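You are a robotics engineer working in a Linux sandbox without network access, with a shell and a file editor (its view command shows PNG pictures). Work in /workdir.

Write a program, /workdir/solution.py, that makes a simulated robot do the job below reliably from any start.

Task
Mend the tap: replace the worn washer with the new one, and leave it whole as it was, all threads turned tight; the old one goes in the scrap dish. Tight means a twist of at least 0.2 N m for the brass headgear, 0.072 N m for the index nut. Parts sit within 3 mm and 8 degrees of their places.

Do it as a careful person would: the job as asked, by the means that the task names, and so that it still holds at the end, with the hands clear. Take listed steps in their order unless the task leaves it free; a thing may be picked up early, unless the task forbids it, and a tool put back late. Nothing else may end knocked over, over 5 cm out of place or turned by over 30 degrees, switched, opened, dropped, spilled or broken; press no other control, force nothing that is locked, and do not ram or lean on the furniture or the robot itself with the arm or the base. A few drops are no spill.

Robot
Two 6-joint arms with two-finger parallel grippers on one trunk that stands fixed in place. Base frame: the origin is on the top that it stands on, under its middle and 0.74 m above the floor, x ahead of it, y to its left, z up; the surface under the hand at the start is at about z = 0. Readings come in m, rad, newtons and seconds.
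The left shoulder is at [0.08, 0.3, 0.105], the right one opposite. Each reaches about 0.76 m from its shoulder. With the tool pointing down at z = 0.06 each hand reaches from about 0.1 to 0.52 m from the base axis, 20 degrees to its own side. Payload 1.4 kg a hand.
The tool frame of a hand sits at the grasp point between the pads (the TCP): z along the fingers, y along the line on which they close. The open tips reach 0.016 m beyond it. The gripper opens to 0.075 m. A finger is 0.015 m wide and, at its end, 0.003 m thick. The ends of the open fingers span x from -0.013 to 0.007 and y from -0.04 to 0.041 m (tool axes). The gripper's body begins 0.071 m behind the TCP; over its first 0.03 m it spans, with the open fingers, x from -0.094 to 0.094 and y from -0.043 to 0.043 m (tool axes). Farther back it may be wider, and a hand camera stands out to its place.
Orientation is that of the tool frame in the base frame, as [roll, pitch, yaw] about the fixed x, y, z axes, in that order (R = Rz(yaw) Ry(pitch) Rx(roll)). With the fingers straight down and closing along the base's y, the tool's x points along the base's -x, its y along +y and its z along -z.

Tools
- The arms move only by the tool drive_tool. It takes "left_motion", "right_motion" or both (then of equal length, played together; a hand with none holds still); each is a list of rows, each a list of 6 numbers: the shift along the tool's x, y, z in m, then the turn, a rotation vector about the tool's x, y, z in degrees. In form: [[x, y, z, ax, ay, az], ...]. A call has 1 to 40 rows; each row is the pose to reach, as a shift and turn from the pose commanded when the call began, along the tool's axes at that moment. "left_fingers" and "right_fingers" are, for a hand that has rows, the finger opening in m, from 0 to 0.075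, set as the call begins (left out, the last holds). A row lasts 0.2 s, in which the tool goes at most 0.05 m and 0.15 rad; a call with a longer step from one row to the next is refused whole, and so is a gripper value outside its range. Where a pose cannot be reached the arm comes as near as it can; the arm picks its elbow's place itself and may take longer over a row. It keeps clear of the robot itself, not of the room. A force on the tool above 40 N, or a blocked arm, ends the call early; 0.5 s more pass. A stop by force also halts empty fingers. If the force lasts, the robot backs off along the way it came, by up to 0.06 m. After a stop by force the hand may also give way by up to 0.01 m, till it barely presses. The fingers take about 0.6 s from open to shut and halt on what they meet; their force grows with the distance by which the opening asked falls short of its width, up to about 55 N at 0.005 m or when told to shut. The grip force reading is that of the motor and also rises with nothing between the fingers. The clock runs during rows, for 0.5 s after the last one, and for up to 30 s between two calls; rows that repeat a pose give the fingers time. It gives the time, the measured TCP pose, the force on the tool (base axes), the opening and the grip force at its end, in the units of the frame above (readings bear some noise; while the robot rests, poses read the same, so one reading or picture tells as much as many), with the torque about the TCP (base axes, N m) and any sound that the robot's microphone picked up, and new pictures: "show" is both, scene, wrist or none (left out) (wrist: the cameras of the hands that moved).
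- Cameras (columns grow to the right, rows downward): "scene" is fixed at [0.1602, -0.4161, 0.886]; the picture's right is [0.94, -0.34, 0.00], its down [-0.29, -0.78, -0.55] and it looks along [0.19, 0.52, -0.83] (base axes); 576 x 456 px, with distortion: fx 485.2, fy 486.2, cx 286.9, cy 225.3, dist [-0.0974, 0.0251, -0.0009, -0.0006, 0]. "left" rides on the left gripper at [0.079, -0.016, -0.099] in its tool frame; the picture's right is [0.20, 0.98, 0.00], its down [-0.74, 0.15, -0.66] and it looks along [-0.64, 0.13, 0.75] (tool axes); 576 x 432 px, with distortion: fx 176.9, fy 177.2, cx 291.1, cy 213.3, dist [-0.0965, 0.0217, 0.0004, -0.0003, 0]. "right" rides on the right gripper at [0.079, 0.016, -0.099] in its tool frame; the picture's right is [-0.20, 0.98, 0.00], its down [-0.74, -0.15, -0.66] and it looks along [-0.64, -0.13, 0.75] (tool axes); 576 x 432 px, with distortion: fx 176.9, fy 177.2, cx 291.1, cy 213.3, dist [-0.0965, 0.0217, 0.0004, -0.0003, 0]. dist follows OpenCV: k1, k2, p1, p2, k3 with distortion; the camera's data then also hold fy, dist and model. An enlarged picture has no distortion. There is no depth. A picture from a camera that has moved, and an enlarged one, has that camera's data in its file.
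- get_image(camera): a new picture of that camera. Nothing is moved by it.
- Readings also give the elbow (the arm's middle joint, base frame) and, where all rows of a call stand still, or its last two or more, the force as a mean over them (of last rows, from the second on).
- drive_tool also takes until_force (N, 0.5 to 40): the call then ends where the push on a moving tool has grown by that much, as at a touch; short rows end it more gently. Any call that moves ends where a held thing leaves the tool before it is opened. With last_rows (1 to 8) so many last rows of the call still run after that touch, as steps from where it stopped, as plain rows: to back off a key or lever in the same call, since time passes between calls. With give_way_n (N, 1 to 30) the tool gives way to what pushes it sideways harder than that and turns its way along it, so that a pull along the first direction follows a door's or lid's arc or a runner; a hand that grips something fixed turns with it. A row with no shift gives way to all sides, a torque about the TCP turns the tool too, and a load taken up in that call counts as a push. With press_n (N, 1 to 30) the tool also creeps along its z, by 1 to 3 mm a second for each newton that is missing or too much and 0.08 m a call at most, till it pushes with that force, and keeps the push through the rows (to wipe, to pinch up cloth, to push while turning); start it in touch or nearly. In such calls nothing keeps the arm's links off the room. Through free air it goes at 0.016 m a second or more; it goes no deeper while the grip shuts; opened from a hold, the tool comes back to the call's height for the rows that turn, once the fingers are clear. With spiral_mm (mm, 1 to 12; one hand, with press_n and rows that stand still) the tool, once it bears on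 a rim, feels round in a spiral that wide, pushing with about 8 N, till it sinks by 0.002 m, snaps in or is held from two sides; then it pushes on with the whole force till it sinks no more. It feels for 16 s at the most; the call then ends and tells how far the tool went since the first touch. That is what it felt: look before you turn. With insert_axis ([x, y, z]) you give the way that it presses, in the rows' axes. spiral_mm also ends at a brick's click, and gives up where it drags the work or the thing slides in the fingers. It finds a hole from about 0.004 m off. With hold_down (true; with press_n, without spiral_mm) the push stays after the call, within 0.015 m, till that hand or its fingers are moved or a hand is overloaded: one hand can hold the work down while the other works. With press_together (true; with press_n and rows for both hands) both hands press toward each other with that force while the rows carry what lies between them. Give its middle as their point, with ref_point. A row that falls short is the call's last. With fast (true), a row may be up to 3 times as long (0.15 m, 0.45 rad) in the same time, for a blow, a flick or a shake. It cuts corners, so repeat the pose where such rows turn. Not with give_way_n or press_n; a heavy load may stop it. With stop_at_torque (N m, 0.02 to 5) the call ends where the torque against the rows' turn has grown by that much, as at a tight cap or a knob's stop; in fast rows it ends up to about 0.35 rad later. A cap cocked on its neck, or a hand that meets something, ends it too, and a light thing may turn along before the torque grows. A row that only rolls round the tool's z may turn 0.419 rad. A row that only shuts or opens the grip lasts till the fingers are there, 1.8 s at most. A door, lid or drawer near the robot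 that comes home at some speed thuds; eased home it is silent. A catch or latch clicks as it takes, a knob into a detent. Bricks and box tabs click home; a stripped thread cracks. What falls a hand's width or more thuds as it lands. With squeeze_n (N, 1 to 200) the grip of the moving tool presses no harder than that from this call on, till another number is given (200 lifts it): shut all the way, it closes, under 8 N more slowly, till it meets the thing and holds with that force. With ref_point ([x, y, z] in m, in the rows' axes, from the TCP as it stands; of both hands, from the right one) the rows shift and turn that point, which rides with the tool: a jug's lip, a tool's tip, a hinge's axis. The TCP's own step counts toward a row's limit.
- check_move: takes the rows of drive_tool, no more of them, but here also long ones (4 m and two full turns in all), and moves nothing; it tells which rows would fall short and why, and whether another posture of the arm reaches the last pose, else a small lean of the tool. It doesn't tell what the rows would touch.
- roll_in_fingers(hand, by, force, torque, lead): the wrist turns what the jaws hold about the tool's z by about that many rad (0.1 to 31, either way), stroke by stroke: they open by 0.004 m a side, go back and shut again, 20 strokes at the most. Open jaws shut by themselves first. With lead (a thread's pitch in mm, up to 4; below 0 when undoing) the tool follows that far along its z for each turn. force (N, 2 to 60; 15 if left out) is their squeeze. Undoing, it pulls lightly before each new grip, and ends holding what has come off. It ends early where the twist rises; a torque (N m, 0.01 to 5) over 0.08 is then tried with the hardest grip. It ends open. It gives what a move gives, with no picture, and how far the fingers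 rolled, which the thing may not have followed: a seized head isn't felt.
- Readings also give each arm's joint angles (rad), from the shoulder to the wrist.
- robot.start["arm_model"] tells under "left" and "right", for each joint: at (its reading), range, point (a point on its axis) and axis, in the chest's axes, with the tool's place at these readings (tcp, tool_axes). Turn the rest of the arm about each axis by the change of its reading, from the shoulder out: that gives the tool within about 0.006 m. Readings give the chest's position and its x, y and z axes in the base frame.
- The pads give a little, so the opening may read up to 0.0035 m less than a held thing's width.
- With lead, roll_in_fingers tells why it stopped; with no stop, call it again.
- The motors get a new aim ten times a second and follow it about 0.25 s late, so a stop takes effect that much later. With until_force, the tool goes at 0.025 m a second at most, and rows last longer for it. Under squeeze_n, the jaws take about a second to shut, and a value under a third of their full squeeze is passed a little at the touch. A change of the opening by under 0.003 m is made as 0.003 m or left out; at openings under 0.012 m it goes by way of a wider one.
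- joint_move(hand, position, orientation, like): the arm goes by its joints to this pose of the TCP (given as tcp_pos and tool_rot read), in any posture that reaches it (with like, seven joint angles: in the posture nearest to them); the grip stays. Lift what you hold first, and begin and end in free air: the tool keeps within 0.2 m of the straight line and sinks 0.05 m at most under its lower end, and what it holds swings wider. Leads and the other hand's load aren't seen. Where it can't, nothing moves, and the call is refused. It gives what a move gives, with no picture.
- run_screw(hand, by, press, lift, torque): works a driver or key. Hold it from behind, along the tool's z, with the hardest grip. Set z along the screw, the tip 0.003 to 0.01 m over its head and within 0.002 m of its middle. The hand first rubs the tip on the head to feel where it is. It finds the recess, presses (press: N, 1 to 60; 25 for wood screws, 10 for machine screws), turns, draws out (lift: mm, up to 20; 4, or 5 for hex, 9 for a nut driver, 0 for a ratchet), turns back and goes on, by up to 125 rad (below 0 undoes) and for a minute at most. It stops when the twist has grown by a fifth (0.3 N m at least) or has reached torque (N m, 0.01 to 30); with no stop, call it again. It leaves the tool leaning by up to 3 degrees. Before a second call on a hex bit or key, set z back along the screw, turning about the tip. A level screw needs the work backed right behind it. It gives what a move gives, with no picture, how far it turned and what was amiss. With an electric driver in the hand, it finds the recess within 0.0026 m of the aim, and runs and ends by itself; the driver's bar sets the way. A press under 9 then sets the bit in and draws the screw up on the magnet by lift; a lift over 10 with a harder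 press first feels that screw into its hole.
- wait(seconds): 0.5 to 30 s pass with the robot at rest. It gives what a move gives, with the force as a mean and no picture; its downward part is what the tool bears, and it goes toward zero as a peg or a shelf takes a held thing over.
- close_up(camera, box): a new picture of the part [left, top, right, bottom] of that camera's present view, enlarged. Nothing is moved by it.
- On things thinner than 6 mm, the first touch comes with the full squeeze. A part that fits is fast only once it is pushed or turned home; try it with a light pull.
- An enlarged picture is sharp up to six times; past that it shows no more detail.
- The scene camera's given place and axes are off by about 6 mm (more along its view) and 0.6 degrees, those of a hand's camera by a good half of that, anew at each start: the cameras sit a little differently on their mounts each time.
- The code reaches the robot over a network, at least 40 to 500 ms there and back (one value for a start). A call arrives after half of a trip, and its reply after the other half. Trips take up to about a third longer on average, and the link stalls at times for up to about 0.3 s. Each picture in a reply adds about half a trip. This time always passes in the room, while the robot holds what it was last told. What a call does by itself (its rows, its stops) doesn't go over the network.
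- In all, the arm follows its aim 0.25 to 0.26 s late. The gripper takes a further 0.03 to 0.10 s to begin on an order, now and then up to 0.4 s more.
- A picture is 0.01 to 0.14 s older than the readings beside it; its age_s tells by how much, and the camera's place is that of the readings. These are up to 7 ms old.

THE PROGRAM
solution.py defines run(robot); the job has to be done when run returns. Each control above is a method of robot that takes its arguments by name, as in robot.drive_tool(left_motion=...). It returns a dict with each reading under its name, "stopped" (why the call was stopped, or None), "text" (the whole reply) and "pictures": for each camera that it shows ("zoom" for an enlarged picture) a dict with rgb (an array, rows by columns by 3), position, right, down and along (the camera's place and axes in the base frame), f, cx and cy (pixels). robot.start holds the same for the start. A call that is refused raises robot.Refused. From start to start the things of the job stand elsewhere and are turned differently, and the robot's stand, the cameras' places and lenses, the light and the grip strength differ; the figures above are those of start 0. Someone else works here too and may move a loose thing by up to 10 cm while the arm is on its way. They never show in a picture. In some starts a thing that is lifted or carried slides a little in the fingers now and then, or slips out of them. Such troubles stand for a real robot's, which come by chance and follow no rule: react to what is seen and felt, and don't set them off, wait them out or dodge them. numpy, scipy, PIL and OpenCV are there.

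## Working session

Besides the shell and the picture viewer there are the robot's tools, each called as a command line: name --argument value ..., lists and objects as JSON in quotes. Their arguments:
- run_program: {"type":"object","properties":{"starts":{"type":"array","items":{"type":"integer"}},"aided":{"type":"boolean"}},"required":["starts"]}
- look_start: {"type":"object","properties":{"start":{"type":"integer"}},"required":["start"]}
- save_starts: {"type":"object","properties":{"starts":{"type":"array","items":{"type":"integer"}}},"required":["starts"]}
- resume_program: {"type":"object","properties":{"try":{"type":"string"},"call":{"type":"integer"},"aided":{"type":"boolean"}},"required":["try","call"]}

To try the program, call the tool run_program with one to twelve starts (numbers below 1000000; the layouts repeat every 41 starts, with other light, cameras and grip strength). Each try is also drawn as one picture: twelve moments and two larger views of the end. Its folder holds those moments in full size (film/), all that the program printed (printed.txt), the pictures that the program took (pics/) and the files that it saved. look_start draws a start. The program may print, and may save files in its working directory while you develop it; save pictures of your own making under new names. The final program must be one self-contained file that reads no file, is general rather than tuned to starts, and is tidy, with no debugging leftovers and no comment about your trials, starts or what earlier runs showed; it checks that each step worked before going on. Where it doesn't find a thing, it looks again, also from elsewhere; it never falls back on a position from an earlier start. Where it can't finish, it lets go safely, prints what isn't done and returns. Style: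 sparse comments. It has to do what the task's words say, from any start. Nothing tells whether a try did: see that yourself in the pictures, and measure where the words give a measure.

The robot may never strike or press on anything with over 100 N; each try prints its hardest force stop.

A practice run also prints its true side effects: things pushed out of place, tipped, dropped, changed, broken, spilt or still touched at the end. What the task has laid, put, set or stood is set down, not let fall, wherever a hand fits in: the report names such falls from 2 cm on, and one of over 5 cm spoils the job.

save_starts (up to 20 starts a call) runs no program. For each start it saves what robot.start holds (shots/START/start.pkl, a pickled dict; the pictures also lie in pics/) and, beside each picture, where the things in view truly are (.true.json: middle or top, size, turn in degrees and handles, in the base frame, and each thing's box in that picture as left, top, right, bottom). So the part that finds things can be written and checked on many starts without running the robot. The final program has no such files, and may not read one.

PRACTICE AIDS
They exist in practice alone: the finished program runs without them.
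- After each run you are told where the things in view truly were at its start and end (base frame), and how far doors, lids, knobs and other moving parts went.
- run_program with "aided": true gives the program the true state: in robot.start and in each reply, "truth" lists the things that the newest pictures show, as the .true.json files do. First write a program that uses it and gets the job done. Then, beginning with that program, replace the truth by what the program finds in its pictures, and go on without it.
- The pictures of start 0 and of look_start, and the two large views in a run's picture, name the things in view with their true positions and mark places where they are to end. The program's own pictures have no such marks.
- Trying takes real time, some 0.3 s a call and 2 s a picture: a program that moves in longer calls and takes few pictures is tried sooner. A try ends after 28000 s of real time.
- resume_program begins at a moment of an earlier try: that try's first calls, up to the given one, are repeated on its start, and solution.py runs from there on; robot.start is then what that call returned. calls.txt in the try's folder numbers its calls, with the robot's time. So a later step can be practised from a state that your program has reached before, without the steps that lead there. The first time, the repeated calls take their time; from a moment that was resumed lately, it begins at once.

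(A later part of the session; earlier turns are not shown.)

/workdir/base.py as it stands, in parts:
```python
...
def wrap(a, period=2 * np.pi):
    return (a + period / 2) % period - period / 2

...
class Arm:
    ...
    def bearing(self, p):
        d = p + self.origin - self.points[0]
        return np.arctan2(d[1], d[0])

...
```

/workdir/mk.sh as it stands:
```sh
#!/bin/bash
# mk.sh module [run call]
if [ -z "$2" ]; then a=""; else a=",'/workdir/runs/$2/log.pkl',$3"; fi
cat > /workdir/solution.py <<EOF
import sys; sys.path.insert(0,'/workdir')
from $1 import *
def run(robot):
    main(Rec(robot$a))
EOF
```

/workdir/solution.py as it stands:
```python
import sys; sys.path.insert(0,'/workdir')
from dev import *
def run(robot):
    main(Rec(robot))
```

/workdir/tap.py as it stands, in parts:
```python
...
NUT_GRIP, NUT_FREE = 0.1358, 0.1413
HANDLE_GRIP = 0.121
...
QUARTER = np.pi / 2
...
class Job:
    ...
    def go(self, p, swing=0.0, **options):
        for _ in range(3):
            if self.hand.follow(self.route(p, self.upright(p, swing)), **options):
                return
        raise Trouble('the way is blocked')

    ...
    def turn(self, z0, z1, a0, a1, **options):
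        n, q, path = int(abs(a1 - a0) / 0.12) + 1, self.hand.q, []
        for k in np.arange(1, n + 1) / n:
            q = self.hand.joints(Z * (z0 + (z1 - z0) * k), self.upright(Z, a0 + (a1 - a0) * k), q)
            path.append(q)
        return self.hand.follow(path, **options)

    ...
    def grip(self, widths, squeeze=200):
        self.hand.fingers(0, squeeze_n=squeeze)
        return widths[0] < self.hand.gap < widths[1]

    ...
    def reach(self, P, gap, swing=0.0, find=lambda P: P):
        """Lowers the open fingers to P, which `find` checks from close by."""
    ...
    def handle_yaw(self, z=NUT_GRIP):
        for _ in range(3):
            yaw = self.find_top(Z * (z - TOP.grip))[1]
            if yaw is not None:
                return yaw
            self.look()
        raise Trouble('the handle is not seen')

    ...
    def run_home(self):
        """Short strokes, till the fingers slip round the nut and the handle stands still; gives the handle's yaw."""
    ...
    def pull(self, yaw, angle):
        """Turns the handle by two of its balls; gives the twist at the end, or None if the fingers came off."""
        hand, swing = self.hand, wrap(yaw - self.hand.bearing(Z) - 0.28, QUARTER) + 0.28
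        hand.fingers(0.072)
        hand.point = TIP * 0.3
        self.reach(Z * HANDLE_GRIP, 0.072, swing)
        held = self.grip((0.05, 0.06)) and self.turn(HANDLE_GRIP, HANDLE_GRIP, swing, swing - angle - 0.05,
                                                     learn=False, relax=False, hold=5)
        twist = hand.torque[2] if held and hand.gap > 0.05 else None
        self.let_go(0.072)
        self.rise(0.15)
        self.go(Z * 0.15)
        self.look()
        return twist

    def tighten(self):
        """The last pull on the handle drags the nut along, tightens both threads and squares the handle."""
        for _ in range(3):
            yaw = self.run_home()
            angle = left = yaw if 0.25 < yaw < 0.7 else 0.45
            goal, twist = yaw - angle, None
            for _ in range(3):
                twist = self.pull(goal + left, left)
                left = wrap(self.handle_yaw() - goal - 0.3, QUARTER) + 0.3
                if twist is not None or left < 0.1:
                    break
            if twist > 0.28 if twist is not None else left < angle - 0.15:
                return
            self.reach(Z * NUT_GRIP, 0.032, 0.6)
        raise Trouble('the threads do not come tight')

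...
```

```bash
cd /workdir && python - <<'EOF'
s=open('tap.py').read()
def rep(a,b):
    global s
    assert s.count(a)==1,(s.count(a),a)
    s=s.replace(a,b)
rep('''wrap(yaw - self.hand.bearing(Z) - 0.28, QUARTER) + 0.28''','''wrap(yaw - self.hand.bearing(Z) - angle / 2, QUARTER) + angle / 2''')
rep('''        held = self.grip((0.05, 0.06)) and self.turn(HANDLE_GRIP, HANDLE_GRIP, swing, swing - angle - 0.05,
                                                     learn=False, relax=False, hold=5)
''','''        end = swing - angle - 0.05 * np.sign(angle)
        held = self.grip((0.05, 0.06)) and self.turn(HANDLE_GRIP, HANDLE_GRIP, swing, end, learn=False, relax=False, hold=5)
''')
rep('''        for _ in range(3):
            yaw = self.run_home()
            angle = left = yaw if 0.25 < yaw < 0.7 else 0.45
''','''        for back in (0, 0.8, 1.05):
            if back:
                self.pull(self.handle_yaw(), -back)
                self.reach(Z * NUT_GRIP, 0.032, 0.6)
            yaw, usual = self.run_home(), back or 0.47
            angle = left = yaw if abs(yaw - usual) < 0.22 else usual
''')
rep('''            if twist > 0.28 if twist is not None else left < angle - 0.15:
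                return
            self.reach(Z * NUT_GRIP, 0.032, 0.6)
''','''            if twist > 0.33 if twist is not None else left < angle - 0.15:
                return
''')
rep('''        """The last pull on the handle drags the nut along, tightens both threads and squares the handle."""''',
'''        """A pull on the handle drags the nut along, tightens both threads and squares the handle.

        If its twist falls short, the handle goes back to make room for a longer pull."""''')
open('tap.py','w').write(s)
EOF
./mk.sh dev 034_start54 287; grep -n "^28[5-9] " runs/034_start54/calls.txt
```

```text
285:285 574.5 s drive_tool
286:286 574.6 s get_image
287:287 574.8 s close_up
288:288 577.6 s drive_tool
289:289 577.7 s get_image
```

resume_program --try "034_start54" --call 287 --aided true

```text
start 54: the program ran to its end; ended at 707 s after 74 calls; force stops 0; side effects: none; picture: runs/035_start54/film.png
truly, at the start (base frame, m): new washer middle [0.325, 0.077, 0.029], turned -109.0 degrees; brass headgear middle [0.325, 0.2, 0.1], turned -90.0 degrees; chrome shroud middle [0.325, 0.2, 0.086], turned -90.0 degrees; cross handle middle [0.325, 0.2, 0.121], turned -90.0 degrees; marker ring middle [0.325, 0.2, 0.129], turned -90.0 degrees; index nut middle [0.325, 0.2, 0.139], turned -90.0 degrees; tap scrap top [0.325, 0.375, 0.013], turned -90.0 degrees; red shorts middle [0.362, -0.195, 0.033], its own corners (two of the hem, then the upper outer ends) [[0.313, -0.184, 0.001], [0.319, -0.302, 0.001], [0.428, -0.314, 0.004], [0.454, -0.166, 0.003]], the middle of its top edge [0.383, -0.271, 0.001], 18% lying open; scrap dish middle [0.325, 0.375, 0.02], turned -90.0 degrees; spare tap body middle [0.308, 0.2, 0.039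], turned -90.0 degrees; tap mending board middle [0.295, 0.2, 0.005], turned -90.0 degrees; tap leaflet middle [0.633, 0.234, 0.133], turned -99.0 degrees; tea towel middle [0.672, -0.161, 0.191], its own corners [[0.806, -0.15, 0.088], [0.561, -0.15, 0.066], [0.543, -0.172, 0.082], [0.783, -0.166, 0.065]], 10% lying open; teal t-shirt middle [0.369, 0.625, 0.035], its own corners (two of the hem, then the upper outer ends) [[0.288, 0.63, 0.002], [0.364, 0.648, 0.001], [0.385, 0.527, 0.001], [0.308, 0.698, 0.003]], the middle of its top edge [0.461, 0.572, 0.002], 17% lying open; tea towel middle [0.734, -0.159, -0.104], its own corners [[0.877, -0.149, -0.205], [0.611, -0.146, -0.229], [0.592, -0.165, -0.205], [0.863, -0.168, -0.225]], 10% lying open
truly, at the end (base frame, m): brass headgear middle [0.325, 0.2, 0.1], turned -62.0 degrees; chrome shroud middle [0.325, 0.2, 0.086], turned -66.0 degrees; cross handle middle [0.325, 0.2, 0.121], turned -129.0 degrees; marker ring middle [0.325, 0.2, 0.129], turned -129.0 degrees; index nut middle [0.325, 0.2, 0.139], turned -139.0 degrees; worn washer middle [0.323, 0.375, 0.033], turned -57.0 degrees; tap scrap top [0.325, 0.375, 0.013], turned -90.0 degrees; spare tap body middle [0.309, 0.2, 0.039], turned -90.0 degrees; tap mending board middle [0.295, 0.2, 0.005], turned -90.0 degrees; scrap dish middle [0.325, 0.375, 0.02], turned -90.0 degrees; red shorts middle [0.362, -0.195, 0.033], its own corners (two of the hem, then the upper outer ends) [[0.313, -0.184, 0.001], [0.319, -0.302, 0.001], [0.428, -0.314, 0.004], [0.454, -0.166, 0.003]], the middle of its top edge [0.383, -0.271, 0.001], 18% lying open; tap leaflet middle [0.633, 0.234, 0.133], turned -99.0 degrees; tea towel middle [0.672, -0.161, 0.191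], its own corners [[0.806, -0.15, 0.088], [0.561, -0.15, 0.066], [0.543, -0.172, 0.082], [0.783, -0.166, 0.065]], 10% lying open
```

```bash
cd /workdir && ls && wc -l base.py tap.py && cat runs/035_start54/dev.txt | tail -60
```

```text
__pycache__
ba.py
ba2.py
base.py
base_v1.py
base_v2.py
base_v3.py
build.py
collect.py
core.py
dev.py
dev1.py
dev2.py
dev3.py
dev4.py
dev5.py
dev6.py
dev7.py
devkit.py
harness.py
job.py
kin.py
last.sh
mk.sh
mont.py
moved.py
pics
pics_of.py
rp.py
runs
scen.txt
shots
solution.py
solution_v3.py
start0
t1.py
t2.py
t3.py
t4.py
t5.py
t6.py
t7.py
t_col.py
t_find.py
t_h.py
tab.py
tap.py
tap_v1.py
tap_v2.py
tap_v3.py
views
vis.py
vv.py
  460 base.py
  906 tap.py
 1366 total
287 top (array([-1.9, -0.1, 59. ]), 88) [24. 15.] headgear [  0   0 100] y-60 t0 | handle [  0   0 121] y-91 t0 | nut [  0   0 139] y-105 t0
288 top (array([-3.2,  0.2, 59. ]), 2) [22. 11.] headgear [  0   0 100] y-60 t0 | handle [  0   0 121] y-91 t0 | nut [  0   0 139] y-105 t0
291 look p [  1.6   0.3 141. ] yaw -88 tilt 16.3 side 2.1 gap 71.7 Tz -0.01
296 reach [  0.   0. 121.] p [ -0.3  -0.5 120.5] yaw -88 tilt 14.2 side -2.7 gap 71.7 Tz 0.01
297 grip True p [ -0.   -0.6 120.4] yaw -88 tilt 14.2 side -2.6 gap 55.9 Tz -0.03 55.6
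298 turn p [  2.3  -0.8 119.3] yaw -40 tilt 15.6 side 0.3 gap 55.8 Tz -0.09
302 look p [ -3.3   0.4 147.5] yaw -21 tilt 15.6 side 0.4 gap 71.7 Tz 0.00
302 pull 2 -46 -0.09 headgear [  0   0 100] y-16 t0 | handle [  0   0 121] y-44 t0 | nut [  0   0 139] y-58 t0
304 look p [ -4.5   1.4 154.2] yaw 13 tilt 17.6 side -2.0 gap 31.8 Tz 0.00
307 reach [  0.    0.  135.8] p [  0.3   0.4 136.3] yaw 13 tilt 14.6 side 0.1 gap 31.8 Tz 0.03
308 top (array([ 1. ,  2.3, 59. ]), 46) [26. 15.] headgear [  0   0 100] y-16 t0 | handle [  0   0 121] y-44 t0 | nut [  0   0 139] y-58 t0
309 grip True p [ -0.1   1.9 136.4] yaw 13 tilt 14.6 side 0.3 gap 18.5 Tz 0.01 55.2
310 turn p [  0.7  -0.8 135.9] yaw -54 tilt 15.2 side -0.4 gap 18.7 Tz 0.27
313 top (array([ 0.6,  1. , 59. ]), 4) [24. 16.] headgear [  0   0 100] y-58 t0 | handle [  0   0 121] y-87 t0 | nut [  0   0 139] y-101 t0
315 grip True p [ -0.1   1.8 135.6] yaw 14 tilt 14.7 side 0.4 gap 18.7 Tz 0.03 55.1
316 turn p [  0.3  -0.3 135.6] yaw -54 tilt 15.3 side -0.2 gap 18.7 Tz 0.27
319 top (array([ 0.6,  1.2, 59. ]), 2) [24. 16.] headgear [  0   0 100] y-59 t0 | handle [  0   0 121] y-88 t0 | nut [  0   0 139] y-102 t0
319 == run_home 0.026179938779914945 t 0
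322 look p [ -1.3  -0.4 140.1] yaw 1 tilt 19.0 side -1.3 gap 71.7 Tz -0.03
324 reach [  0.   0. 121.] p [  0.2   0.2 121.3] yaw 2 tilt 15.1 side 0.3 gap 71.7 Tz 0.01
325 grip True p [  0.1   1.4 121.4] yaw 2 tilt 15.1 side 0.6 gap 55.8 Tz 0.04 55.4
326   ## stopped in row 10 (left hand): the held thing left the tool; the commanded pose is now the measured one
327 turn p [ -2.4  -7.5 121.3] yaw -46 tilt 16.1 side -2.2 gap 38.9 Tz 0.03
331 look p [  0.3  -1.5 148.8] yaw -21 tilt 15.4 side -0.3 gap 71.9 Tz -0.03
331 pull 2 46 None headgear [  0   0 100] y-60 t0 | handle [  0   0 121] y-112 t0 | nut [  0   0 139] y-125 t0
332 top (array([-2. , -0.2, 59. ]), 68) [21. 16.] headgear [  0   0 100] y-60 t0 | handle [  0   0 121] y-112 t0 | nut [  0   0 139] y-125 t0
335 look p [ -2.1   1.3 139. ] yaw -23 tilt 18.8 side 0.3 gap 71.9 Tz -0.03
337 reach [  0.   0. 121.] p [ -0.1   0.7 120.8] yaw -23 tilt 14.9 side 0.1 gap 71.9 Tz 0.01
338 grip True p [ -0.3   0.5 120.8] yaw -23 tilt 14.9 side -0.2 gap 55.8 Tz 0.01 54.8
339   ## stopped in row 9 (left hand): the held thing left the tool; the commanded pose is now the measured one
340 turn p [ -2.8  -8.  121.6] yaw -49 tilt 16.1 side -2.5 gap 38.4 Tz 0.05
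344 look p [ -0.6   0.6 150. ] yaw -20 tilt 15.0 side 0.3 gap 72.4 Tz 0.03
344 pull -22 22 None headgear [  0   0 100] y-56 t0 | handle [  0   0 121] y-115 t0 | nut [  0   0 139] y-127 t0
345 top (array([-1.6,  0.1, 59. ]), 64) [20. 16.] headgear [  0   0 100] y-56 t0 | handle [  0   0 121] y-115 t0 | nut [  0   0 139] y-127 t0
348 look p [ -1.7   0.5 138.4] yaw -25 tilt 19.5 side 0.4 gap 72.4 Tz 0.01
350 reach [  0.   0. 121.] p [  0.5   0.6 120.5] yaw -25 tilt 15.5 side 0.1 gap 72.4 Tz 0.00
351 grip True p [ -0.3  -1.1 120.4] yaw -25 tilt 15.5 side -0.5 gap 55.8 Tz 0.01 54.8
352 turn p [ -1.5  -0.8 120.9] yaw -45 tilt 14.9 side -1.2 gap 55.4 Tz 0.41
356 look p [  0.5  -0.2 150.7] yaw -21 tilt 14.7 side -0.3 gap 72.4 Tz 0.00
356 pull -26 19 0.41 headgear [  0   0 100] y-62 t0 | handle [  0   0 121] y-129 t0 | nut [  0   0 139] y-139 t0
357 top (array([-3. , -0.2, 59. ]), 51) [20. 15.] headgear [  0   0 100] y-62 t0 | handle [  0   0 121] y-129 t0 | nut [  0   0 139] y-139 t0
357 == tighten None t 0
361 == stand_back None t 707
361 END headgear [  0   0 100] y-62 t0 | handle [  0   0 121] y-129 t0 | nut [  0   0 139] y-139 t0 | new [ 0  0 65] y-89 t0 | worn [ -2 175  33] y-57 t0 | seal(old) [ 0  0 69] y-91 t0 | dish [  0 175  20] y-90 t0
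```

```bash
cd /workdir && cat base.py
```

```text
from collections import namedtuple
from itertools import product

import cv2
import numpy as np
from scipy.ndimage import gaussian_filter1d
from scipy.spatial.transform import Rotation

X, Y, Z = np.eye(3)
DOWN = np.diag([-1.0, 1.0, -1.0])
JOINTS = [0, 1, 3, 4, 5, 6]
TIP = np.array([0.0, 0.0, 0.016])
TILT = np.radians(15)
STIFFNESS = np.array([80, 90, 80, 15, 15, 10])
BOARD = dict(x=-0.03, half=(0.133, 0.248), top=0.009)
PLATE = dict(half=(0.06, 0.075), top=0.023, round=0.0015)

class Trouble(Exception):
    pass

class Lost(Trouble):
    pass

def wrap(a, period=2 * np.pi):
    return (a + period / 2) % period - period / 2

def unit(v):
    return v / np.linalg.norm(v, axis=-1, keepdims=True)

def rot(v):
    return cv2.Rodrigues(np.asarray(v, float).reshape(3, 1))[0]

def rotvec(R):
    w = np.array([R[2, 1] - R[1, 2], R[0, 2] - R[2, 0], R[1, 0] - R[0, 1]]) / 2
    s, c = np.linalg.norm(w), (np.trace(R) - 1) / 2
    if s < 1e-6:
        return w if c > 0 else cv2.Rodrigues(R)[0].ravel()
    return w / s * np.arctan2(s, c)

def square(M):
    U, _, V = np.linalg.svd(np.array(M, float))
    return U @ V

def attitude(yaw, lean, cant=0.0):
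    return rot(Z * yaw) @ rot(X * cant) @ rot(-Y * lean) @ DOWN

class View:
    def __init__(self, pic):
        self.rgb = np.asarray(pic['rgb'])
        self.c = np.array(pic['position'], float)
        self.R = square(np.array([pic['right'], pic['down'], pic['along']]).T)
        self.f = np.array([pic['f'], pic.get('fy', pic['f'])])
        self.pp = np.array([pic['cx'], pic['cy']])
        self.dist = pic.get('dist')
        self.h, self.w = self.rgb.shape[:2]

    def at(self, c, R):
        v = object.__new__(View)
        v.__dict__.update(self.__dict__, c=c, R=R)
        return v

    def px(self, P):
        d = (P - self.c) @ self.R
        xy = d[..., :2] / np.maximum(d[..., 2:], 1e-3)
        if self.dist is not None:
            k1, k2, p1, p2, _ = self.dist
            x, y = xy[..., 0], xy[..., 1]
            r = x * x + y * y
            g = 1 + k1 * r + k2 * r * r
            xy = np.stack([x * g + 2 * p1 * x * y + p2 * (r + 2 * x * x),
                           y * g + p1 * (r + 2 * y * y) + 2 * p2 * x * y], -1)
        return xy * self.f + self.pp

    def ray(self, uv):
        xy = (np.array(uv, float) - self.pp) / self.f
        if self.dist is not None:
            xy = cv2.undistortPoints(xy.reshape(-1, 1, 2), np.eye(3), np.array(self.dist, float)).reshape(xy.shape)
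        return unit(np.concatenate([xy, np.ones(xy.shape[:-1] + (1,))], -1) @ self.R.T)

    def on_level(self, uv, z):
        r = self.ray(uv)
        return self.c + r * ((z - self.c[2]) / r[..., 2:])

    def inside(self, uv, margin=3):
        return (uv > margin).all(-1) & (uv < [self.w - 1 - margin, self.h - 1 - margin]).all(-1)

def sample(F, uv):
    uv = np.asarray(uv, np.float32)
    shape = uv.shape[:-1] + F.shape[2:]
    if not uv.size:
        return np.zeros(shape, np.float32)
    uv = uv.reshape(-1, *uv.shape[-2:])
    return cv2.remap(F, uv[..., 0].copy(), uv[..., 1].copy(), cv2.INTER_LINEAR, borderMode=cv2.BORDER_REPLICATE).reshape(shape)

def scan(F, uv, n, reach, sigma=1.0):
    s = np.arange(-reach - 3, reach + 3.01, 0.5)
    profile = sample(F, uv[:, None] + s[None, :, None] * n[:, None])
    g = gaussian_filter1d(profile, sigma * 2, axis=1, order=1, mode='nearest') * 2
    if g.ndim == 3:
        g = np.linalg.norm(g, axis=2)
    k, i = g[:, 6:-6].argmax(1) + 6, np.arange(len(uv))
    a, b, c = g[i, k - 1], g[i, k], g[i, k + 1]
    return s[k] + 0.25 * np.clip((a - c) / np.minimum(a - 2 * b + c, -1e-9), -2, 2), b * ((b >= a) & (b >= c))

def board_colour(view):
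    I = cv2.GaussianBlur(view.rgb.astype(np.float32), (0, 0), 1) + 4
    r, g, b = np.log(I).transpose(2, 0, 1)
    green = (2 * g - r - b > 0.3) & (g > r + 0.03) & (g > b) & (I[..., 1] > 40)
    return np.median(I[green], 0) if green.sum() > 200 else np.float32([105, 145, 105])

def balanced(view, blur=0.8):
    return (cv2.GaussianBlur(view.rgb.astype(np.float32), (0, 0), blur) + 4) / view.board

def tints(I):
    L = np.log(I)
    return L[..., 0] - L[..., 1], L[..., 2] - L[..., 1]

def greenness(I):
    a, b = tints(I)
    return np.exp(-(a * a + b * b) / (2 * 0.15 ** 2))

def is_red(I):
    a, b = tints(I)
    return (a > 0.9) & (b > -0.3)

def is_blue(I):
    a, b = tints(I)
    return (b - a > 0.5) & (b > 0.4)

def is_brass(I):
    a, b = tints(I)
    return (b < -0.45) & (a > 0.2)

def is_dull(I):
    a, b = tints(I)
    return (np.abs(a - 0.38) < 0.23) & (np.abs(b + 0.07) < 0.19) & (I[..., 1] < 0.85)

def blobs(mask, least):
    n, labels, stats, _ = cv2.connectedComponentsWithStats(mask.astype(np.uint8))
    return [labels == k for k in np.argsort(-stats[:, 4]) if k and stats[k, 4] >= least]

def find_bench(view):
    view.board = board_colour(view)
    step = 0.004
    x, y = np.arange(-0.1, 0.85, step), np.arange(-0.8, 0.8, step)
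    uv = view.px(x[:, None, None] * X + y[None, :, None] * Y + Z * 0.012)
    green = np.float32(sample(greenness(balanced(view)), uv) * view.inside(uv))
    u, w = np.meshgrid(np.arange(-50, 51) * step, np.arange(-72, 73) * step, indexing='ij')
    beyond = np.maximum(np.abs(u - BOARD['x']) - BOARD['half'][0], np.abs(w) - BOARD['half'][1])
    pattern = np.where(beyond < 0, 1, -1.0 * (beyond < 0.035))
    pattern[(np.abs(u) < PLATE['half'][0]) & (np.abs(w) < PLATE['half'][1])] = -3
    score = cv2.filter2D(green, -1, np.float32(pattern), borderType=cv2.BORDER_CONSTANT) / (pattern > 0).sum()
    i, j = np.unravel_index(score.argmax(), score.shape)
    return np.array([x[i], y[j], 0]), score[i, j]

def bench_edges(c):
    P, N, T, kind = [], [], [], []
    for axis, sign in [(0, 1), (0, -1), (1, 1), (1, -1)]:
        n, t = np.eye(3)[axis] * sign, np.eye(3)[1 - axis]
        half, rho = PLATE['half'], PLATE['round']
        beyond = c @ n - half[axis]
        e = n * (half[axis] - rho) + Z * (BOARD['top'] + rho if beyond > 0 else PLATE['top'] - rho)
        m = unit(np.cross(t, e - c))
        m *= np.sign(m @ n)
        P.append(e + m * rho + np.linspace(-1, 1, 40)[:, None] * (half[1 - axis] - 0.004) * t)
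        N += [m] * 40
        kind += [2 if beyond > 0.012 else 0] * 40
        half = BOARD['half']
        e = X * BOARD['x'] + Z * BOARD['top'] + n * half[axis]
        P.append(e + np.linspace(-1, 1, 100)[:, None] * (half[1 - axis] - 0.006) * t)
        N += [-n] * 100
        kind += [1] * 100
        T += [t] * 140
    return np.concatenate(P), np.array(N), np.array(T), np.array(kind)

def edge_normals(v, P, N, T):
    uv = v.px(P)
    t = unit(v.px(P + T * 1e-4) - uv + 1e-12)
    n = np.stack([t[:, 1], -t[:, 0]], 1)
    n *= np.sign(((v.px(P + N * 1e-4) - uv) * n).sum(1))[:, None]
    return uv, n, v.inside(uv) & (unit(P - v.c) @ v.R[:, 2] > 0.3)

def fit_bench(v, rough=False):
    v.board = board_colour(v)
    I, first = balanced(v), v
    F = [I[..., 1] - 0.62 * I[..., 2], I[..., 1] - 0.62 * I[..., 0]]
    if rough:
        G = cv2.GaussianBlur(greenness(I), (0, 0), 2)
        grid = np.arange(-0.28, 0.2801, 0.008) * v.f[0]
        shifts = np.stack(np.meshgrid(grid, grid), -1).reshape(-1, 1, 2)
        best = (0, v, v.pp, 0)
        for roll in np.radians([-6, -3, 0, 3, 6]):
            u = v.at(v.c, v.R @ rot(Z * roll))
            P, N, T, kind = bench_edges(u.c)
            uv, n, ok = edge_normals(u, P, N, T)
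            uv, n = uv[ok & (kind != 1)], n[ok & (kind != 1)] * 0.018 * v.f[0]
            score = (sample(G, shifts + uv + n) - sample(G, shifts + uv - n)).sum(1)
            if score.max() > best[0]:
                best = (score.max(), u, uv.mean(0), shifts[score.argmax(), 0])
        _, u, middle, shift = best
        v = u.at(u.c, rot(np.cross(u.ray(middle + shift), u.ray(middle))) @ u.R)
    for i, reach in enumerate([12, 8, 6, 12, 8, 5, 3, 2, 2] if rough else [10, 6, 4, 2, 2]):
        P, N, T, kind = bench_edges(v.c)
        uv, n, ok = edge_normals(v, P, N, T)
        if rough and i < 3:
            ok &= kind != 1
            kind = kind * 0
        ok &= kind < 2
        P, kind, uv, n = P[ok], kind[ok], uv[ok], n[ok]
        offset, strength = np.zeros((2, len(P)))
        for k in set(kind):
            offset[kind == k], strength[kind == k] = scan(F[k], uv[kind == k], n[kind == k], reach)
        e = uv + n * offset[:, None]
        out, ins = np.log(sample(I, e + n * 4)), np.log(sample(I, e - n * 4))
        good = (strength > 0.015) & (np.abs(out[:, 1] - out[:, 0]) < 0.15) & (np.abs(out[:, 1] - out[:, 2]) < 0.17)
        good &= np.where(kind == 0, ins[:, 2] - ins[:, 1], ins[:, 0] - ins[:, 1]) > 0.25
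        P, n, e, kind = P[good], n[good], e[good], kind[good]
        for _ in range(3):
            def residual(x):
                return ((v.at(v.c + x[:3], rot(x[3:]) @ v.R).px(P) - e) * n).sum(1)
            r = residual(np.zeros(6))
            J = np.array([(residual(d * 1e-5) - r) / 1e-5 for d in np.eye(6)]).T
            w = 1 / (1 + (r / (reach * 0.25)) ** 2)
            prior = np.repeat([1e3, 30] if rough else [3e4, 700], 3)
            moved = np.r_[v.c - first.c, rotvec(v.R @ first.R.T)]
            H = J.T @ (J * w[:, None]) + np.diag(prior)
            x = -np.linalg.solve(H, J.T @ (w * r) + prior * moved)
            v = v.at(v.c + x[:3], rot(x[3:]) @ v.R)
    v.support = int((np.abs(r) < 0.7).sum())
    return v

class Arm:
    def __init__(self, robot, side):
        self.robot, self.side = robot, side
        start = robot.start
        model, chest = start['arm_model'][side], np.array(start['chest position'])
        self.zero, self.limits = np.array(model['at'])[JOINTS], np.array(model['range'])[JOINTS]
        self.points, self.axes = np.array(model['point'])[JOINTS] + chest, unit(np.array(model['axis'])[JOINTS])
        self.tool = (np.array(model['tcp']) + chest, square(np.array(model['tool_axes']).T))
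        self.lag = np.array([[8, 19, 11, 18, 17, 14], [-8, -24, -18, -18, -17, -15]]) * 1e-3
        self.kick = np.abs(self.lag) * 1.5
        self.error = np.zeros(6)
        self.point, self.held, self.board = TIP, None, np.float32([105, 145, 105])
        self.origin, self.shift = np.zeros((2, 3))
        self.take(start)
        self.aim = self.q
        self.lens = View(start['pictures'][side])
        p, R = self.read
        self.mount = (R.T @ (self.lens.c - p), R.T @ self.lens.R)

    def fk(self, q):
        R, t, axes, points = np.eye(3), np.zeros(3), [], []
        for a, p, d in zip(self.axes, self.points, q - self.zero):
            axes.append(R @ a)
            points.append(R @ p + t)
            Q = rot(a * d)
            t, R = t + R @ (p - Q @ p), R @ Q
        p, axes = R @ self.tool[0] + t, np.array(axes)
        return p, R @ self.tool[1], np.vstack([np.cross(axes, p - np.array(points)).T, axes.T])

    def ik(self, p, R, q):
        for _ in range(60):
            p0, R0, J = self.fk(q)
            e = np.r_[p - p0, rotvec(R @ R0.T)]
            if np.abs(e).max() < 1e-6:
                return wrap(q)
            d = np.linalg.solve(J.T @ J + 1e-7 * np.eye(6), J.T @ e)
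            q = q + d * min(1, 0.3 / np.abs(d).max())
        return None

    def take(self, reply):
        get = lambda key: np.array(reply[self.side + '_' + key])
        p, R = get('tcp_pos'), Rotation.from_euler('xyz', get('tool_rot')).as_matrix()
        self.angles = get('joint angles')
        q = self.angles[JOINTS]
        p0, R0, J = self.fk(q)
        w = np.array([1e4] * 3 + [2e3] * 3)
        A = np.vstack([J * w[:, None], np.eye(6) * 2500])
        self.q = q + np.linalg.lstsq(A, np.r_[np.r_[p - p0, rotvec(R @ R0.T)] * w, np.zeros(6)], rcond=None)[0]
        self.read = (p, R)
        self.gap, self.force, self.torque = float(get('finger_gap')), get('contact_force'), get('ft_torque')
        self.reply = reply
        return reply

    def pose(self, q=None):
        p, R, _ = self.fk((self.q if q is None else q) + self.error)
        return p + R @ self.point + self.shift - self.origin, R

    def joints(self, p, R, near=None):
        if near is None:
            near = np.array([self.bearing(p), 0.9, 1.3, 1.1, 1.55, 0])
        q = self.ik(p + self.origin - self.shift - R @ self.point, R, near + self.error)
        if q is None or (np.abs(q - self.error - self.limits.mean(1)) > np.ptp(self.limits, axis=1) / 2 - 0.03).any():
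            raise Trouble('a place is out of reach')
        return q - self.error

    def bearing(self, p):
        d = p + self.origin - self.points[0]
        return np.arctan2(d[1], d[0])

    def sync(self):
        """Makes the commanded pose, from which all rows count, a known one."""
        p, R = self.read
        self.aim = self.q
        try:
            self.take(self.robot.joint_move(hand=self.side, position=p.tolist(), like=self.angles.tolist(),
                                            orientation=Rotation.from_matrix(R).as_euler('xyz').tolist()))
        except self.robot.Refused:
            pass

    def send(self, aims, **options):
        steps, last = [], self.aim
        for q in aims:
            q = np.clip(q, self.limits[:, 0] + 0.02, self.limits[:, 1] - 0.02)
            (p0, R0, _), (p, R, _) = self.fk(last), self.fk(q)
            n = int(max(np.linalg.norm(p - p0) / 0.045, np.linalg.norm(rotvec(R0.T @ R)) / 0.14)) + 1
            steps += [last + (q - last) * (k + 1) / n for k in range(n)]
            last = q
        for k in range(0, len(steps), 40):
            p0, R0, _ = self.fk(self.aim)
            rows = []
            for q in steps[k:k + 40]:
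                p, R, _ = self.fk(q)
                rows.append(np.r_[R0.T @ (p - p0), np.degrees(rotvec(R0.T @ R))].tolist())
            reply = self.take(self.robot.drive_tool(**{self.side + '_motion': rows}, **options))
            self.aim = q
            halted = reply['stopped'] or 'out of reach' in reply['text']
            if halted:
                self.sync()
            if self.held and self.gap < 0.003:
                raise Lost(f'the {self.held.name} slipped out of the fingers')
            if halted:
                return False
        return True

    def sag(self, q):
        return self.held.weight * self.fk(q)[2][2] / STIFFNESS if self.held else 0

    def follow(self, path, hold=3, learn=True, relax=True, **options):
        middle = self.lag.mean(0)
        aims, last, lead = [], self.q, middle
        for q in path:
            d = q - last
            lead = np.where(d > 3e-4, self.lag[0], np.where(d < -3e-4, self.lag[1], lead))
            aims.append(q + lead + self.sag(q))
            last = q
        before = self.q
        arrived = self.send(aims + aims[-1:] * hold + [last + middle + self.sag(last)] * relax, **options)
        if learn and arrived:
            tail = last - ([before] + list(path))[max(0, len(path) - 4)]
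            for j in range(6):
                if abs(tail[j]) > 0.012 and abs(last[j] - self.q[j]) < 0.02:
                    self.lag[int(tail[j] < 0), j] += 0.4 * (last[j] - self.q[j])
        return arrived

    def levers(self, q):
        """How the steered point moves with each joint."""
        _, R, J = self.fk(q + self.error)
        return J[:3] + np.cross(J[3:].T, R @ self.point).T

    def line(self, p, R=None, step=0.03):
        """A way on which the steered point goes straight while the wrist turns evenly or, without R, stays stiff."""
        (p0, R0), goal = self.pose(), self.q if R is None else self.joints(p, R)
        turn = max(np.linalg.norm(rotvec(R0.T @ self.pose(goal)[1])), np.abs(goal - self.q)[3:].max())
        n, path = int(max(np.linalg.norm(p - p0) / step, turn / 0.11)) + 1, []
        for share in np.arange(1, n + 1) / n:
            q = self.q + (goal - self.q) * share
            for _ in range(3):
                J = self.levers(q)[:, :4]
                q[:4] += np.linalg.solve(J.T @ J + np.diag([1, 1, 1, 30]) * 1e-3, J.T @ (p0 + (p - p0) * share - self.pose(q)[0]))
            path.append(q)
        return path

    def move(self, p, R=None, step=0.03, **options):
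        return self.follow(self.line(np.array(p, float), R, step), **options)

    def trim(self, p, side=0.0005, height=0.0006):
        """Nudges three joints with short pulses, against their friction, till the steered point is at p."""
        use = [0, 1, 3]
        for _ in range(10):
            e = p - self.pose()[0]
            if np.hypot(*e[:2]) < side and abs(e[2]) < height:
                return
            J, want = self.levers(self.q)[:, use], np.zeros(6)
            want[use] = np.linalg.solve(J, e)
            want[use] *= np.abs(want[use]) * np.linalg.norm(J, axis=0) > np.array([side, height, side]) * 0.55
            way, before = (want < 0).astype(int), self.q
            rest = before + self.lag.mean(0) + self.sag(before)
            pulse = np.sign(want) * (self.kick[way, range(6)] + 1.2 * np.abs(want))
            self.send([rest + pulse] * 2 + [rest])
            short = (want - (self.q - before)) * np.sign(want)
            stuck = (want != 0) & (short > 0.7 * np.abs(want))
            self.kick[way, range(6)] += np.where(stuck, 0.1 * self.kick[way, range(6)], np.clip(0.6 * short, -0.004, 0.003))

    def lower(self, z, rows=4, **options):
        q = self.q.copy()
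        for _ in range(3):
            q[1] += (z - self.pose(q)[0][2]) / self.levers(q)[2, 1]
        self.follow([self.q + (q - self.q) * (k + 1) / rows for k in range(rows)], **options)

    def above(self, p, R, height):
        q = self.joints(np.array(p, float), R)
        q[1] -= height / np.hypot(*(p + self.origin - self.points[1])[:2])
        return self.pose(q)

    def fingers(self, gap, rows=4, **options):
        self.send([self.aim] * rows, **{self.side + '_fingers': float(gap)}, **options)

    def camera(self, view=None):
        p, R = self.pose()
        view = (view or self.lens).at(p + R @ (self.mount[0] - self.point), R @ self.mount[1])
        view.board = self.board
        return view

    def picture(self, point=None, half=48):
        if point is None:
            return self.camera(View(self.robot.get_image(camera=self.side)['pictures'][self.side]))
        size = np.array([half, half * 0.75])
        uv = np.clip(self.camera().px(np.array(point, float)), size, [self.lens.w, self.lens.h] - size)
        reply = self.robot.close_up(camera=self.side, box=[int(a) for a in np.r_[uv - size, uv + size]])
        return self.camera(View(reply['pictures']['zoom']))

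    def correct(self, view):
        R = view.R @ self.mount[1].T
        tip = view.c - R @ (self.mount[0] - self.point)
        self.shift = np.zeros(3)
        w = np.array([1e3] * 3 + [200] * 3)
        for _ in range(2):
            p0, R0, J = self.fk(self.q + self.error)
            e = np.r_[tip + self.origin - R @ self.point - p0, rotvec(R @ R0.T)]
            A = np.vstack([J * w[:, None], np.eye(6) * 25])
            self.error = self.error + np.linalg.lstsq(A, np.r_[e * w, -self.error * 25], rcond=None)[0]
        self.shift = tip - self.pose()[0]

    def calibrate(self):
        p, R = self.pose()
        mark = p + R[:, 0] * 0.006
        v = self.picture(mark, 76)
        up = unit(np.cross(mark - v.c, R[:, 1]))
        up *= np.sign(up @ R[:, 2])
        across, along = np.arange(-0.018, 0.018, 1e-4), np.arange(0.014, -0.016, -1e-4)
        bright = cv2.GaussianBlur(v.rgb.max(2).astype(np.float32), (0, 0), 0.7)
        span, ends = self.gap + 0.0034, []
        for sign in (-1, 1):
            P = mark + (sign * span / 2 + across)[None, :, None] * R[:, 1] + along[:, None, None] * up
            I = sample(bright, v.px(P))
            dark = I < (np.percentile(I[-40:], 10) + np.median(I[:40])) / 2
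            labels = cv2.connectedComponents(dark.astype(np.uint8))[1]
            if not dark[-1].any():
                return False
            finger = labels == np.bincount(labels[-1][dark[-1]]).argmax()
            top = np.argmax(finger.sum(1) >= 15)
            if not 10 < top < 260 or finger[top + 20].sum() > 65:
                return False
            ends.append(P[top, 0] + R[:, 1] * np.nonzero(finger[top + 5:top + 20])[1].mean() * 1e-4)
        scale = span / np.linalg.norm(ends[1] - ends[0])
        if abs((ends[1] - ends[0]) @ up) > 0.002 or abs(scale - 1) > 0.14:
            return False
        self.mount = (self.mount[0] + R.T @ (mark - (np.mean(ends, 0) - v.c) * scale - v.c), self.mount[1])
        return True
```

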